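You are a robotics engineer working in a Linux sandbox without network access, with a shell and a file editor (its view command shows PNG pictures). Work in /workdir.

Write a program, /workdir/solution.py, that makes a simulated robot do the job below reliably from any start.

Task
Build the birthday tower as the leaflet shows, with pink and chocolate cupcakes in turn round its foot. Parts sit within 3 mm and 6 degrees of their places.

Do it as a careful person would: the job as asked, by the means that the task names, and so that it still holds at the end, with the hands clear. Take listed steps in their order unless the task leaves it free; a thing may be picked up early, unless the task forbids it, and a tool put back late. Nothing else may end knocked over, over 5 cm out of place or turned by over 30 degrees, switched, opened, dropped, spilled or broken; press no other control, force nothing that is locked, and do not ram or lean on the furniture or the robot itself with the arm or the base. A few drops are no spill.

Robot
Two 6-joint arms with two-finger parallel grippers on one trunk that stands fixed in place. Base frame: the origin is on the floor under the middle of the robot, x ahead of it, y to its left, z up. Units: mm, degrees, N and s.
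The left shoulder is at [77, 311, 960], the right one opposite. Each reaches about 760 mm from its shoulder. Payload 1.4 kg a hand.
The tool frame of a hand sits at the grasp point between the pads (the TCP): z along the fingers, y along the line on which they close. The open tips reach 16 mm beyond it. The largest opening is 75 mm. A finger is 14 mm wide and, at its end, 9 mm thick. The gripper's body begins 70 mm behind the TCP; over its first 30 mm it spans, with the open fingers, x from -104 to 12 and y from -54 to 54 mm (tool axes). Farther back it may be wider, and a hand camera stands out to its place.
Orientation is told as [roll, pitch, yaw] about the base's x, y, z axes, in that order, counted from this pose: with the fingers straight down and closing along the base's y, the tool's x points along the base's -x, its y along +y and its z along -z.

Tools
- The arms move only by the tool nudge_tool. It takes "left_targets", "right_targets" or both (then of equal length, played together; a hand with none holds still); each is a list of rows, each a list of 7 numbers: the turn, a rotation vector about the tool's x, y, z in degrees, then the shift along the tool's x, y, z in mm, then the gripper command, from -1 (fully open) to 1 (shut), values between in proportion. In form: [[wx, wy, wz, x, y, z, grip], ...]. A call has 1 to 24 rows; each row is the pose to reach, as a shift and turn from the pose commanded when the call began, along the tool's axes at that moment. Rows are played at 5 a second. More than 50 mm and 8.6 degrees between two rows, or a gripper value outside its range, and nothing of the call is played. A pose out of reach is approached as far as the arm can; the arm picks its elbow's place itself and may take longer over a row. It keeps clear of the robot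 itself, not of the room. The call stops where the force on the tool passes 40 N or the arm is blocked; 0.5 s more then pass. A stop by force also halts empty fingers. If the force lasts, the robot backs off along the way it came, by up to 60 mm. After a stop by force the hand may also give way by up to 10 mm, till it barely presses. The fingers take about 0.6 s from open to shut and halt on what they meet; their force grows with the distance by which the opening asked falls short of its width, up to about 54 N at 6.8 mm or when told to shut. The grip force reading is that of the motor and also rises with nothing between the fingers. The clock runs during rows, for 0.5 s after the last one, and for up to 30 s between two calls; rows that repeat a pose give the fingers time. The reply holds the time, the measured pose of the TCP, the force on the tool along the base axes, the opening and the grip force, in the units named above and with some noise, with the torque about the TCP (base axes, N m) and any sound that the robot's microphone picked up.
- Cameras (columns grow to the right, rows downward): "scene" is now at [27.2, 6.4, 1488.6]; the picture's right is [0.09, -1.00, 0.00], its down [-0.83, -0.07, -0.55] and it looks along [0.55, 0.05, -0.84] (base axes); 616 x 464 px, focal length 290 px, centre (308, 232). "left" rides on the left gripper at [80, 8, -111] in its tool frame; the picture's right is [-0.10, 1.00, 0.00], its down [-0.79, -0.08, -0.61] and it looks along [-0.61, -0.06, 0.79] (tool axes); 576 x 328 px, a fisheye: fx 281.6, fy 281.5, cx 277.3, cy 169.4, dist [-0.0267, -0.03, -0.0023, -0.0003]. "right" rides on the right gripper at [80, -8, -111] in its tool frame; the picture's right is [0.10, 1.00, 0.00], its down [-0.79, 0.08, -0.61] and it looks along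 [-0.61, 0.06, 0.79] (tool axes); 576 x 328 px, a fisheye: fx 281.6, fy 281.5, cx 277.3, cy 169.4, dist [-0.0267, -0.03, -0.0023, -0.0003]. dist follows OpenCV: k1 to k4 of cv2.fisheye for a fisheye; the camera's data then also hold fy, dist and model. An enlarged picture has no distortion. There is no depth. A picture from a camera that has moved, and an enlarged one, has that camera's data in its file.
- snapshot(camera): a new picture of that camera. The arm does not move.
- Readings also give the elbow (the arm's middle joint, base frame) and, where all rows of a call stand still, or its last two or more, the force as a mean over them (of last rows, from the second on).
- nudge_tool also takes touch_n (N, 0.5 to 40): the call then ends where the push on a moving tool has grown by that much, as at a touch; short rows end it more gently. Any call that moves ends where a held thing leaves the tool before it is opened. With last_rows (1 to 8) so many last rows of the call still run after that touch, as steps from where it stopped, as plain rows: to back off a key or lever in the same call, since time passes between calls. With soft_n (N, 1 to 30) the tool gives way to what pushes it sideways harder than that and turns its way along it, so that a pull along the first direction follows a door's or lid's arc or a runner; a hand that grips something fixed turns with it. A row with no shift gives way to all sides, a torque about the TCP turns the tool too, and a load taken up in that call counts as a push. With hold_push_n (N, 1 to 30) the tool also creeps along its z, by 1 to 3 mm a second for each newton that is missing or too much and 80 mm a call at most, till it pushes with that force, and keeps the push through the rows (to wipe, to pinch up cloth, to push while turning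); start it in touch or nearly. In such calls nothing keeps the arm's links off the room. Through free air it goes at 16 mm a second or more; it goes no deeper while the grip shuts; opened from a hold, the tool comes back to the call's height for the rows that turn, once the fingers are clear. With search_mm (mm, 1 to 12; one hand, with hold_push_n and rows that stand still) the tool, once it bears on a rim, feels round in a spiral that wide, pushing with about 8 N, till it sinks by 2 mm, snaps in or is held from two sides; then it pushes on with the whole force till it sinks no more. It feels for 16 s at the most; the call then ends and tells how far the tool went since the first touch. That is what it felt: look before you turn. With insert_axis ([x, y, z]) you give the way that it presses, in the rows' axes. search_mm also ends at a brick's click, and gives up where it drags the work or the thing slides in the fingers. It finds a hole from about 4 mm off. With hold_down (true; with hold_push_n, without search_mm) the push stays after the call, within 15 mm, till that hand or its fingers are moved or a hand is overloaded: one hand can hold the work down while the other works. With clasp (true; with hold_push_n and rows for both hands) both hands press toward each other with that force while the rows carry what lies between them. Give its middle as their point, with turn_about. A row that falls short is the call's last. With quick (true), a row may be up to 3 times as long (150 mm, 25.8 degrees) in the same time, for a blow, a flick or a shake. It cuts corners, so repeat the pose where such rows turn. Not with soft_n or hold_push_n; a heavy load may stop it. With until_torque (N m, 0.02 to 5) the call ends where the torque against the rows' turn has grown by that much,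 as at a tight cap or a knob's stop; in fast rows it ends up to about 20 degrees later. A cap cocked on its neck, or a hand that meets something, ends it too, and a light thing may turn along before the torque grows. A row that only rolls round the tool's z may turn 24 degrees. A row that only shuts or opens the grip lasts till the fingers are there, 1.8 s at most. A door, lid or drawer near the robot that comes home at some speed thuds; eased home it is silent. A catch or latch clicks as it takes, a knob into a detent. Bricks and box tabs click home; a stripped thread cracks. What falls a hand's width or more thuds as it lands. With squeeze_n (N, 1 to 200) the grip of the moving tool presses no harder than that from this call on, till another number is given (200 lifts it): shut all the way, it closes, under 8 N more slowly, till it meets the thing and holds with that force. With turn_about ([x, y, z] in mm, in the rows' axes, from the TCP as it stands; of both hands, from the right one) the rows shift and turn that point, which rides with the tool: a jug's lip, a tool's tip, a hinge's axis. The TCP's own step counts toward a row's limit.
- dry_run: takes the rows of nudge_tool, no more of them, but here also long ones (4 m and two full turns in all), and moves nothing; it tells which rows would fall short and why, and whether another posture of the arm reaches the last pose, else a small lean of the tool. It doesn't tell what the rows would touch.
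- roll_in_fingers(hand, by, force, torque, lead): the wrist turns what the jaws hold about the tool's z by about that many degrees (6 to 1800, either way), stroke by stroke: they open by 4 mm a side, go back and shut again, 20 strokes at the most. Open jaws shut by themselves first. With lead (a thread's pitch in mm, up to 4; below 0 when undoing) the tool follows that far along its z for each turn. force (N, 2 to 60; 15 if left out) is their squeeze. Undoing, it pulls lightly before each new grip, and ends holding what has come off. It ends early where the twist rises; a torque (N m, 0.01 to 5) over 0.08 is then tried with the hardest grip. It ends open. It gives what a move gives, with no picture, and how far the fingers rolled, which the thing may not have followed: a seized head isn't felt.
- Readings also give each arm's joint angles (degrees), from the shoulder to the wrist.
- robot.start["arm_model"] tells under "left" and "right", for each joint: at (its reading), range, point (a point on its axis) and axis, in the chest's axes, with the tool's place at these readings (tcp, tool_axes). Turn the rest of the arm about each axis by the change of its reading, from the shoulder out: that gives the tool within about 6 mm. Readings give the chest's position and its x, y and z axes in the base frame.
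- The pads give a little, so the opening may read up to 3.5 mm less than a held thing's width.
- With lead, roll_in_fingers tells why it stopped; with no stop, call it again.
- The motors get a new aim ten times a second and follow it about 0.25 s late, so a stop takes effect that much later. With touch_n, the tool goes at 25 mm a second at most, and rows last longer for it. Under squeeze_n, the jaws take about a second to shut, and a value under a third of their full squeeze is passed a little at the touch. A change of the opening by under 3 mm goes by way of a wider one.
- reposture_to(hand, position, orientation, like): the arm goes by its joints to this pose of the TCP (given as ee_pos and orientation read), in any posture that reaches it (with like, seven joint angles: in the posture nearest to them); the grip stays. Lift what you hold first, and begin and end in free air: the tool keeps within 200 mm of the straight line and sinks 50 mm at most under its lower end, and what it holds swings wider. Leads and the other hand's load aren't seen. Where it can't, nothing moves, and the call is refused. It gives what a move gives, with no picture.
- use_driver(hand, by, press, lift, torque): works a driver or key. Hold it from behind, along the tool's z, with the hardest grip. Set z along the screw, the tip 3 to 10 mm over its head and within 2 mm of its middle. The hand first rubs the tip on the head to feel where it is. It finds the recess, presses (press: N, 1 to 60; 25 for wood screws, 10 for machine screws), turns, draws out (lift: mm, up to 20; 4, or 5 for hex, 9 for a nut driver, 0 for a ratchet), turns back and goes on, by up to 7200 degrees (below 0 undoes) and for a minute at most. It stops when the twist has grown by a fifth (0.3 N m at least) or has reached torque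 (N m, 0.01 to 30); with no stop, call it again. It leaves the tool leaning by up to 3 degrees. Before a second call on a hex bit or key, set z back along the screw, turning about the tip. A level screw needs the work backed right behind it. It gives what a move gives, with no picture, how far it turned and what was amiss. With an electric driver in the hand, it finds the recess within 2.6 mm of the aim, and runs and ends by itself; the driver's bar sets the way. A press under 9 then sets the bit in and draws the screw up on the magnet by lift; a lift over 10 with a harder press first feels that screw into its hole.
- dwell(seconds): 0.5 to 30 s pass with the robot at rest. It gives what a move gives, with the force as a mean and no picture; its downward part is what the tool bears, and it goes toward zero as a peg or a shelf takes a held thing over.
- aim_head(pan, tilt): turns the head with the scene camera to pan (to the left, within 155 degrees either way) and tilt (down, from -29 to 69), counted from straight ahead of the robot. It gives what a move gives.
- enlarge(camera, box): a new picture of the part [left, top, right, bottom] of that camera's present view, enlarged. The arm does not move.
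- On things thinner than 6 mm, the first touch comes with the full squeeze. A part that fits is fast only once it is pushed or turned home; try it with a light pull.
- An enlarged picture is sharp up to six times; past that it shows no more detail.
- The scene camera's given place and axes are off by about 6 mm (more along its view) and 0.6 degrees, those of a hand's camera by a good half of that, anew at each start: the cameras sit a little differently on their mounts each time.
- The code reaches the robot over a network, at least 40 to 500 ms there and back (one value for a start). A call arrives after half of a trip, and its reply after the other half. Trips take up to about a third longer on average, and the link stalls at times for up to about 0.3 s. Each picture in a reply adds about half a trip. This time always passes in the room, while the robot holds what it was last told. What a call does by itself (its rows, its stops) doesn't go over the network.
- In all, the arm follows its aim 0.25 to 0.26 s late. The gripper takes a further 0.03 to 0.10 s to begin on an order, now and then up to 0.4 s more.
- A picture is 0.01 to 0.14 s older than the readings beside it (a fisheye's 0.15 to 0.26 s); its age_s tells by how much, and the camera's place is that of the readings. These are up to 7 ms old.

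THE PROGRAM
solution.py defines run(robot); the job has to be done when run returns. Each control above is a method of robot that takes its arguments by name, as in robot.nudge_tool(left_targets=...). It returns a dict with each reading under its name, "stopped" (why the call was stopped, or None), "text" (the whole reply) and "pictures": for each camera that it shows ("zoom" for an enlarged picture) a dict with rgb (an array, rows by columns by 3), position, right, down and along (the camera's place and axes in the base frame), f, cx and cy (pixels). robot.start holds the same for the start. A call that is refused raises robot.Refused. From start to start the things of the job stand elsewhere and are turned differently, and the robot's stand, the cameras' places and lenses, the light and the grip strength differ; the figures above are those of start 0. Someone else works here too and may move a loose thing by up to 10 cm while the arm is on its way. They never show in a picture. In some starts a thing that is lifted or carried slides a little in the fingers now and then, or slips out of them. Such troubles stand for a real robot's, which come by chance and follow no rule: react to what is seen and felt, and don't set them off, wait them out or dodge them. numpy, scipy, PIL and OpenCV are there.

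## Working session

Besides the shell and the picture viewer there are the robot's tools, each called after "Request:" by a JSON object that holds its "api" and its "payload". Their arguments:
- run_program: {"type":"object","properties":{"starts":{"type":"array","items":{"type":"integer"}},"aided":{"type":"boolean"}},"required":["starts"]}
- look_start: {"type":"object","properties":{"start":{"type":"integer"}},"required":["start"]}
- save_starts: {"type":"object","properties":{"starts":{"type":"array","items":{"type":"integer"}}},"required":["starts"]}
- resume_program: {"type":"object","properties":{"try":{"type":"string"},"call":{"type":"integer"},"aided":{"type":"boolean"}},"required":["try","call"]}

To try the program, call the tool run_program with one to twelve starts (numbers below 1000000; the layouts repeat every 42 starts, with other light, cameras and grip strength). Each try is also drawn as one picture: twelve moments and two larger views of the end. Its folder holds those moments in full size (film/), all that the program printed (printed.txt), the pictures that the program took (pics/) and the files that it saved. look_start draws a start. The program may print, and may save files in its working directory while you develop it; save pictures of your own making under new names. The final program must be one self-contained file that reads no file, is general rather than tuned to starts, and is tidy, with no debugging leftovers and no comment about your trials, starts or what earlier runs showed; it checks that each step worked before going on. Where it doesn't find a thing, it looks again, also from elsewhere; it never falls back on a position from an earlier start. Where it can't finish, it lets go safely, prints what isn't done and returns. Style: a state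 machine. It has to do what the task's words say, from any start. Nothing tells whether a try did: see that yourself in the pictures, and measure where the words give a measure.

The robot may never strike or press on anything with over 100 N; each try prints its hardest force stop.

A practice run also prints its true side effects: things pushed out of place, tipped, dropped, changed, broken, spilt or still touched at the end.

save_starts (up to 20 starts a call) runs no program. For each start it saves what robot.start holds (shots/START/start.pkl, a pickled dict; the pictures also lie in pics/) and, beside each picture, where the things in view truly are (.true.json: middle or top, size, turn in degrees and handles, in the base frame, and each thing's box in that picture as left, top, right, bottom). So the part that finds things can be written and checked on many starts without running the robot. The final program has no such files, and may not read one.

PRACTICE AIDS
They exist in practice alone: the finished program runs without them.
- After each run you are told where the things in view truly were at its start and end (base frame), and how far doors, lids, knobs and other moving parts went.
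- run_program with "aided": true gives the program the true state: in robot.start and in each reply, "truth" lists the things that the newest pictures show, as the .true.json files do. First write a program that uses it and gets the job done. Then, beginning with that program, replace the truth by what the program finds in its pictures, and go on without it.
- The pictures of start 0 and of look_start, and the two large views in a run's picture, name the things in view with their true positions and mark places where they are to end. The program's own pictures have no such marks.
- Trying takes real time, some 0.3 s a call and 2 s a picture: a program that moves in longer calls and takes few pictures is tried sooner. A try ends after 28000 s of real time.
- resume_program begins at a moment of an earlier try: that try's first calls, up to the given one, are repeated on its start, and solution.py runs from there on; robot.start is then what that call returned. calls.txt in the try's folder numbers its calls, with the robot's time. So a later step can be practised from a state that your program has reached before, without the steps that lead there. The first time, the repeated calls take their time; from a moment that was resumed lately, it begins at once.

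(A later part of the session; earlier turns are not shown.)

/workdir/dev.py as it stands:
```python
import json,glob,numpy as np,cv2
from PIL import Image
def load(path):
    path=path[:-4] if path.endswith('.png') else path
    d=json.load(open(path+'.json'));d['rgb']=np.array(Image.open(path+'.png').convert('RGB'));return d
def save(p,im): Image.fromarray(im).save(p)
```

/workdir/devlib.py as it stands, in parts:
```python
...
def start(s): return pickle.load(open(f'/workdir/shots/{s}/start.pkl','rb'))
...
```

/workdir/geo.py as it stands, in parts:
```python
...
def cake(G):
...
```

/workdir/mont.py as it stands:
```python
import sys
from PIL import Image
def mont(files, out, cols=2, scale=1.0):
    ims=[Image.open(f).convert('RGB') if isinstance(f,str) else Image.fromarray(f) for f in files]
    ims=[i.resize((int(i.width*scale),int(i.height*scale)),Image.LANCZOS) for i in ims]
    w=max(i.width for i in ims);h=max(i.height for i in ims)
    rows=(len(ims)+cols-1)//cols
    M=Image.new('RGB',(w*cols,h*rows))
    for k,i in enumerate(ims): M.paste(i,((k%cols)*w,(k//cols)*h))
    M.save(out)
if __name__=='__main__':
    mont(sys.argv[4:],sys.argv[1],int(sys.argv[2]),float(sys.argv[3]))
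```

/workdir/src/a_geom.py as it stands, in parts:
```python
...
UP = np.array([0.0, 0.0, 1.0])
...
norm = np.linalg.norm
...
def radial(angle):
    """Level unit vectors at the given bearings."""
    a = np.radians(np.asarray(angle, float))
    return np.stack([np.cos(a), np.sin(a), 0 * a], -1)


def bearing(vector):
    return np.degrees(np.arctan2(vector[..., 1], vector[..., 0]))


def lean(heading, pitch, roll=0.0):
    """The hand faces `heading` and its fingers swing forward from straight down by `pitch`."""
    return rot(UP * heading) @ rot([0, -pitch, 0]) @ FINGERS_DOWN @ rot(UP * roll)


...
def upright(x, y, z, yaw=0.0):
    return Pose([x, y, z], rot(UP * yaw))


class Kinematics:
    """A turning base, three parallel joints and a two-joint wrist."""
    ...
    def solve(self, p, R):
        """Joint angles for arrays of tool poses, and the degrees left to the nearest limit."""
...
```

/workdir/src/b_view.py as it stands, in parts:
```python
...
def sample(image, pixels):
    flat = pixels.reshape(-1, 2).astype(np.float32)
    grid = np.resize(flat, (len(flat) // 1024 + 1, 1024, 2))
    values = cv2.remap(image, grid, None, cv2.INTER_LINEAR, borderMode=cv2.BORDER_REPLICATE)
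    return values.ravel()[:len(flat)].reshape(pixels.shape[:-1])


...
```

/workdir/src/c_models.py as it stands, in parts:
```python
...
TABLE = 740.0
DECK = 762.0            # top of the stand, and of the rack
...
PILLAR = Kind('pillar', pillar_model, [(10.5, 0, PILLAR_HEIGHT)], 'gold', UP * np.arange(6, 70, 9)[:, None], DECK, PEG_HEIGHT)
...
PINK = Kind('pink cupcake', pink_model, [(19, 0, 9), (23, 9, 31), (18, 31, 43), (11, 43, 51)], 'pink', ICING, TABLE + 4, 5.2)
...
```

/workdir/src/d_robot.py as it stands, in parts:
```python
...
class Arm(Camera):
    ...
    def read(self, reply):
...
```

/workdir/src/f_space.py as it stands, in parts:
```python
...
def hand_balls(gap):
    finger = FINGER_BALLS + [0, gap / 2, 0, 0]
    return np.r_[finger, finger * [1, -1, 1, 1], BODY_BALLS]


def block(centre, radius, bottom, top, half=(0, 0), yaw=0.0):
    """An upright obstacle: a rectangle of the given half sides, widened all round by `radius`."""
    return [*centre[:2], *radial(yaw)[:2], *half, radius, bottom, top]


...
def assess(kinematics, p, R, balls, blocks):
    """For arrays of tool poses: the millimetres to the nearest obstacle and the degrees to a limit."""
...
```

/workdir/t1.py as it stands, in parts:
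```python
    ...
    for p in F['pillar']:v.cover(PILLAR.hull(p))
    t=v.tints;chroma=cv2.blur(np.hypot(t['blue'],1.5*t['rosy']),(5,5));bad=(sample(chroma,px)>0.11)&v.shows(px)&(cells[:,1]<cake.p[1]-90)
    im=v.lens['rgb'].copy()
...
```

View /workdir/tmp/a.png

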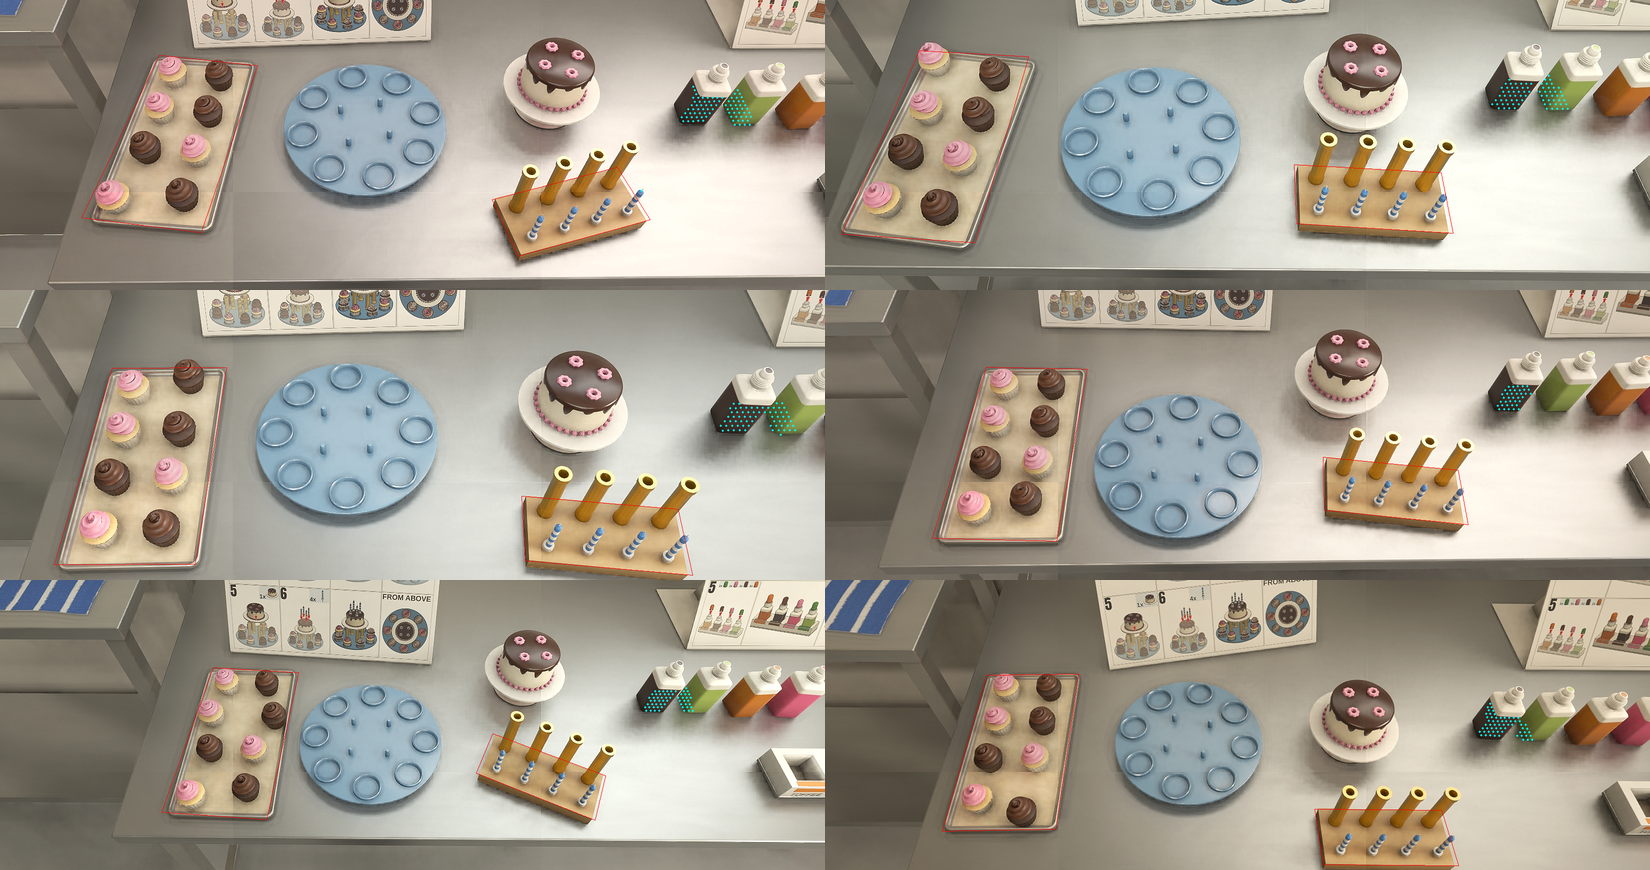

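```bash
cd /workdir && export OMP_NUM_THREADS=1 && python - <<'E'
s=open('t1.py').read()
s=s.replace("chroma=cv2.blur(np.hypot(t['blue'],1.5*t['rosy']),(5,5));bad=(sample(chroma,px)>0.11)","chroma=cv2.blur(np.hypot(t['blue'],1.5*t['rosy']),(5,5));li=sample(t['light'],px);bad=((sample(chroma,px)>0.11)|(li<np.median(li)-0.8))").replace("(cells[:,1]<cake.p[1]-90)","(cells[:,1]<cake.p[1]-90)&(cells[:,0]>can[:,0].min())")
open('t1.py','w').write(s)
E
python t1.py; cat > t2.py <<'E'
from devlib import *
D=pickle.load(open('tmp/lay.pkl','rb'));st=start(2);K=Kinematics(st['arm_model']['right'],np.array(st['chest position']))
OUT=np.array([[7.5,-60],[7.5,16],[-3,17],[-20,0],[-40,-22],[-60,-37],[-92,-46]]);OUT=np.concatenate([np.linspace(a,b,12) for a,b in zip(OUT,OUT[1:])])
def centre(psi):
    u=np.array([np.sin(np.radians(psi)),np.cos(np.radians(psi))])
    for d in np.arange(50,120,.5):
        if norm(OUT-u*d,axis=1).min()>60:return u*d
PS=np.arange(-45,91,15);print({int(p):centre(p) for p in PS})
for s,d in D.items():
    c=d['cake'][0];rack=upright(*d['rack'][0],d['rack'][1])
    B=[block(rack.p,0,TABLE,DECK,(45,100),rack.yaw)]+[block(p,4.5,TABLE,778) for p in d['pil']]+[block(p,7,TABLE,828) for p in d['can']]+[block(p,6,TABLE,900) for p in d['clutter'][::2]]
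    B+=[block(c,50,TABLE,TABLE+4),block(d['stand'],127,TABLE,815)]
    print(s,c[:2].round(),end=': ')
    for tilt in (0,8,16):
        C=[]
        for h in range(-90,121,5):
            for roll in (90,-90):
                R=lean(h,90-tilt,roll);R0=lean(h,90,roll)
                for psi in PS:
                    cx,cz=centre(psi);C.append((h,roll,psi,c*[1,1,0]+UP*787-R0@[cx,0,cz],R))
        p=np.array([x[3] for x in C]);R=np.array([x[4] for x in C]);cl,room=assess(K,p,R,hand_balls(20),B);q=K.solve(p,R)[0]
        sc=np.minimum(cl,room*2);i=sc.argmax();print('t%d cl %.0f room %.0f h%d r%d psi%d'%(tilt,cl[i],room[i],*C[i][:3]),end=' | ')
    print()
E
python t2.py
```

```text
{-45: array([-52.68,  52.68]), -30: array([-38.  ,  65.82]), -15: array([-20.06,  74.86]), 0: array([ 0., 77.]), 15: array([20.06, 74.86]), 30: array([39.  , 67.55]), 45: array([54.09, 54.09]), 60: array([64.09, 37.  ]), 75: array([67.61, 18.12]), 90: array([67.5,  0. ])}
0 [ 637. -292.]: t0 cl 9 room 24 h30 r90 psi90 | t8 cl 11 room 21 h20 r90 psi60 | t16 cl 21 room 32 h20 r90 psi45 | 
4 [ 598. -240.]: t0 cl 10 room 19 h40 r90 psi90 | t8 cl 15 room 11 h60 r90 psi-15 | t16 cl 26 room 30 h20 r90 psi90 | 
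6 [ 558. -286.]: t0 cl 6 room 9 h35 r90 psi90 | t8 cl 13 room 16 h25 r90 psi90 | t16 cl 23 room 27 h20 r90 psi90 | 
11 [ 631. -248.]: t0 cl 16 room 22 h45 r90 psi90 | t8 cl 24 room 37 h35 r90 psi90 | t16 cl 28 room 42 h30 r90 psi60 | 
12 [ 657. -281.]: t0 cl 18 room 23 h25 r90 psi90 | t8 cl 21 room 31 h20 r90 psi90 | t16 cl 28 room 33 h15 r90 psi60 | 
15 [ 544. -269.]: t0 cl 16 room 11 h45 r90 psi75 | t8 cl 26 room 17 h30 r90 psi90 | t16 cl 27 room 34 h30 r90 psi90 | 
17 [ 577. -238.]: t0 cl 22 room 18 h55 r90 psi90 | t8 cl 28 room 28 h45 r90 psi90 | t16 cl 27 room 39 h35 r90 psi75 | 
18 [ 602. -336.]: t0 cl 8 room 15 h25 r90 psi90 | t8 cl 17 room 21 h15 r90 psi90 | t16 cl 24 room 30 h10 r90 psi90 | 
5 [ 565. -205.]: t0 cl 15 room 8 h70 r90 psi90 | t8 cl 23 room 20 h35 r90 psi90 | t16 cl 27 room 31 h30 r90 psi90 | 
8 [ 648. -353.]: t0 cl 13 room 8 h50 r90 psi0 | t8 cl 23 room 11 h50 r90 psi0 | t16 cl 24 room 41 h15 r90 psi75 | 
9 [ 651. -365.]: t0 cl 15 room 8 h50 r90 psi-15 | t8 cl 18 room 11 h50 r90 psi-15 | t16 cl 22 room 36 h5 r90 psi90 | 
2 [ 570. -214.]: t0 cl 13 room 7 h35 r90 psi90 | t8 cl 25 room 17 h30 r90 psi90 | t16 cl 27 room 27 h25 r90 psi90 | 
```

```bash
cd /workdir && export OMP_NUM_THREADS=1 && python - <<'E'
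s=open('t2.py').read();s=s[:s.index("    B+=[block(c,50")]+'''    x0=min(d['can'][:,0].min(),d['cups'][:,0].min())-25+110;S=np.array([max(x0,430),d['stand'][1],0]);print(s,S.round())
    B+=[block(S,127,TABLE,DECK+5)]+[block(S+r,23,TABLE,813) for r in 98*radial(np.arange(16)*22.5)]+[block(c,36,TABLE,785)]
    for psi in (90,45,0):
        H=np.arange(-60,131,10);R=np.array([lean(h,90,90) for h in H]);cx,cz=centre(psi);p=S+UP*859-R@[cx,0,cz]
        cl,room=assess(K,p,R,hand_balls(14),B);print('  ',psi,' '.join('%d:%d/%d'%x for x in zip(H,cl,room) if x[2]>0))
'''
s=s.replace("for s,d in D.items():","for s,d in [(k,D[k]) for k in (0,5,9,15,2)]:").replace("    print(s,c[:2].round(),end=': ')\n","")
open('t3.py','w').write(s)
E
python t3.py
```

```text
{-45: array([-52.68,  52.68]), -30: array([-38.  ,  65.82]), -15: array([-20.06,  74.86]), 0: array([ 0., 77.]), 15: array([20.06, 74.86]), 30: array([39.  , 67.55]), 45: array([54.09, 54.09]), 60: array([64.09, 37.  ]), 75: array([67.61, 18.12]), 90: array([67.5,  0. ])}
0 [472.   4.   0.]
   90 50:-14/3 60:-8/10 70:6/17 80:6/21 90:6/12 100:6/4
   45 60:-8/1 70:-8/9 80:14/16 90:13/7
   0 80:-13/6 90:5/5
5 [430.  41.   0.]
   90 60:-14/4 70:-8/11 80:6/18 90:6/17 100:6/9 110:6/0
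   45 70:-14/2 80:6/11 90:13/12 100:14/3
   0 90:-2/7 100:8/1
9 [534. -50.   0.]
   90 -40:6/0 30:5/1 40:2/7 50:-14/14 60:-10/21 70:6/24 80:6/14 90:6/4
   45 50:3/4 60:-8/12 70:-11/19 80:14/9 90:13/0
   0 -30:14/3 60:1/1 70:1/9 80:-14/8
15 [430.  12.   0.]
   90 60:4/2 70:6/9 80:6/16 90:6/14 100:6/6
   45 70:9/1 80:14/9 90:13/9 100:14/0
   0 90:14/6
2 [438.  53.   0.]
   90 50:-12/0 60:-5/6 70:6/13 80:6/20 90:6/18 100:6/10 110:6/1
   45 70:-9/4 80:14/13 90:13/13 100:14/4
   0 80:-14/1 90:8/9 100:14/2
```

```bash
cd /workdir && export OMP_NUM_THREADS=1 && cat > t3.py <<'E'
from devlib import *
D=pickle.load(open('tmp/lay.pkl','rb'));st=start(2);K=Kinematics(st['arm_model']['left'],np.array(st['chest position']))
H=np.arange(-120,91,10);P=np.arange(15,56,10);R=np.array([[lean(h,p) for p in P] for h in H])
def cyl(k,p):return [block(p,r,p[2]+a,p[2]+b) for r,a,b in k.bodies]
def rate(c,B):
    p=c+UP*23-R[...,2]*5;cl,room=assess(K,np.stack([p,p-R[...,2]*55,p+UP*25]),np.stack([R]*3),hand_balls(57),B);return np.minimum(cl.min(0)-2,room.min(0)-3)
for s in (0,5,9,12):
    d=D[s];x0=min(d['can'][:,0].min(),d['cups'][:,0].min())-25+110;S=np.array([max(x0,430),d['stand'][1],DECK]);print(s,S.round())
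    rack=upright(*d['rack'][0],d['rack'][1]);B0=[block(S,2000,0,TABLE),block(rack.p,0,TABLE,DECK,(45,100),rack.yaw),block(S,127,TABLE,DECK)]+[block(p,7,TABLE,828) for p in d['can']]
    for i,c in enumerate(d['cups']):
        if c[0]>600 and i<4:print('  pick',c.round(),rate(c,B0+[b for j,o in enumerate(d['cups']) if j>=4 for b in cyl(PINK,o)]).max(0).round())
    B0+=[b for c in d['cups'][4:] for b in cyl(PINK,c)];near=bearing(K.base-S);o=''
    for phi in range(-112,113,16):
        a=near+phi;B=B0+[b for k in range(1,8) for b in cyl(PINK,S+98*radial(a+45*k))]+[b for k in range(4) for b in cyl(PILLAR,S+45*radial(a+90*k))]
        o+=' %d:%s'%(phi,','.join('%d'%max(x,-9) for x in rate(S+98*radial(a),B).max(0)))
    print(o)
E
python t3.py
```

```text
0 [472.   4. 762.]
  pick [695. 325. 744.] [-88. -51.  -7.  13.   3.]
  pick [618. 330. 744.] [-25.  12.  12.  13.   3.]
 -112:-9,-3,-9,1,-2 -96:3,-3,8,8,6 -80:8,8,8,8,9 -64:8,8,8,8,9 -48:8,8,8,8,9 -32:8,8,8,8,9 -16:8,8,8,8,9 0:8,8,8,8,9 16:8,8,8,8,9 32:8,8,8,8,9 48:8,8,8,8,9 64:8,8,8,8,9 80:8,8,8,8,9 96:3,-1,8,8,5 112:-9,-2,-9,1,-3
5 [430.  41. 762.]
 -112:8,0,4,3,-1 -96:8,8,8,6,0 -80:8,8,8,8,9 -64:8,8,8,8,8 -48:8,8,8,8,7 -32:8,8,8,8,9 -16:8,8,8,8,9 0:8,8,8,8,9 16:8,8,8,8,9 32:8,8,8,8,9 48:8,8,8,8,9 64:8,8,8,8,9 80:8,8,8,8,9 96:8,8,8,8,8 112:8,0,4,3,0
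9 [534. -50. 762.]
  pick [704. 265. 744.] [-97. -59. -25.   7.   3.]
  pick [627. 299. 744.] [-31.  12.  13.  13.   3.]
 -112:-9,-9,-9,-8,-2 -96:-9,-9,-9,0,-2 -80:-9,-9,2,7,5 -64:-9,5,8,8,9 -48:5,8,8,8,9 -32:8,8,8,8,9 -16:8,8,8,8,9 0:8,8,8,8,9 16:8,8,8,8,9 32:8,8,8,8,9 48:6,8,8,8,9 64:-9,2,8,8,9 80:-9,-9,0,8,6 96:-9,-9,-9,1,-1 112:-9,-9,-9,-9,-3
12 [474.  13. 762.]
  pick [648. 294. 744.] [-48.   0.  13.  13.   3.]
 -112:-9,-2,-9,0,-3 -96:5,-2,8,8,2 -80:8,8,8,8,9 -64:8,8,8,8,1 -48:8,8,8,8,7 -32:8,8,8,8,9 -16:8,8,8,8,9 0:8,8,8,8,9 16:8,8,8,8,9 32:8,8,8,8,9 48:8,8,8,8,9 64:8,8,8,8,9 80:8,8,8,8,9 96:4,-2,8,8,8 112:-9,-2,-9,1,-2
```

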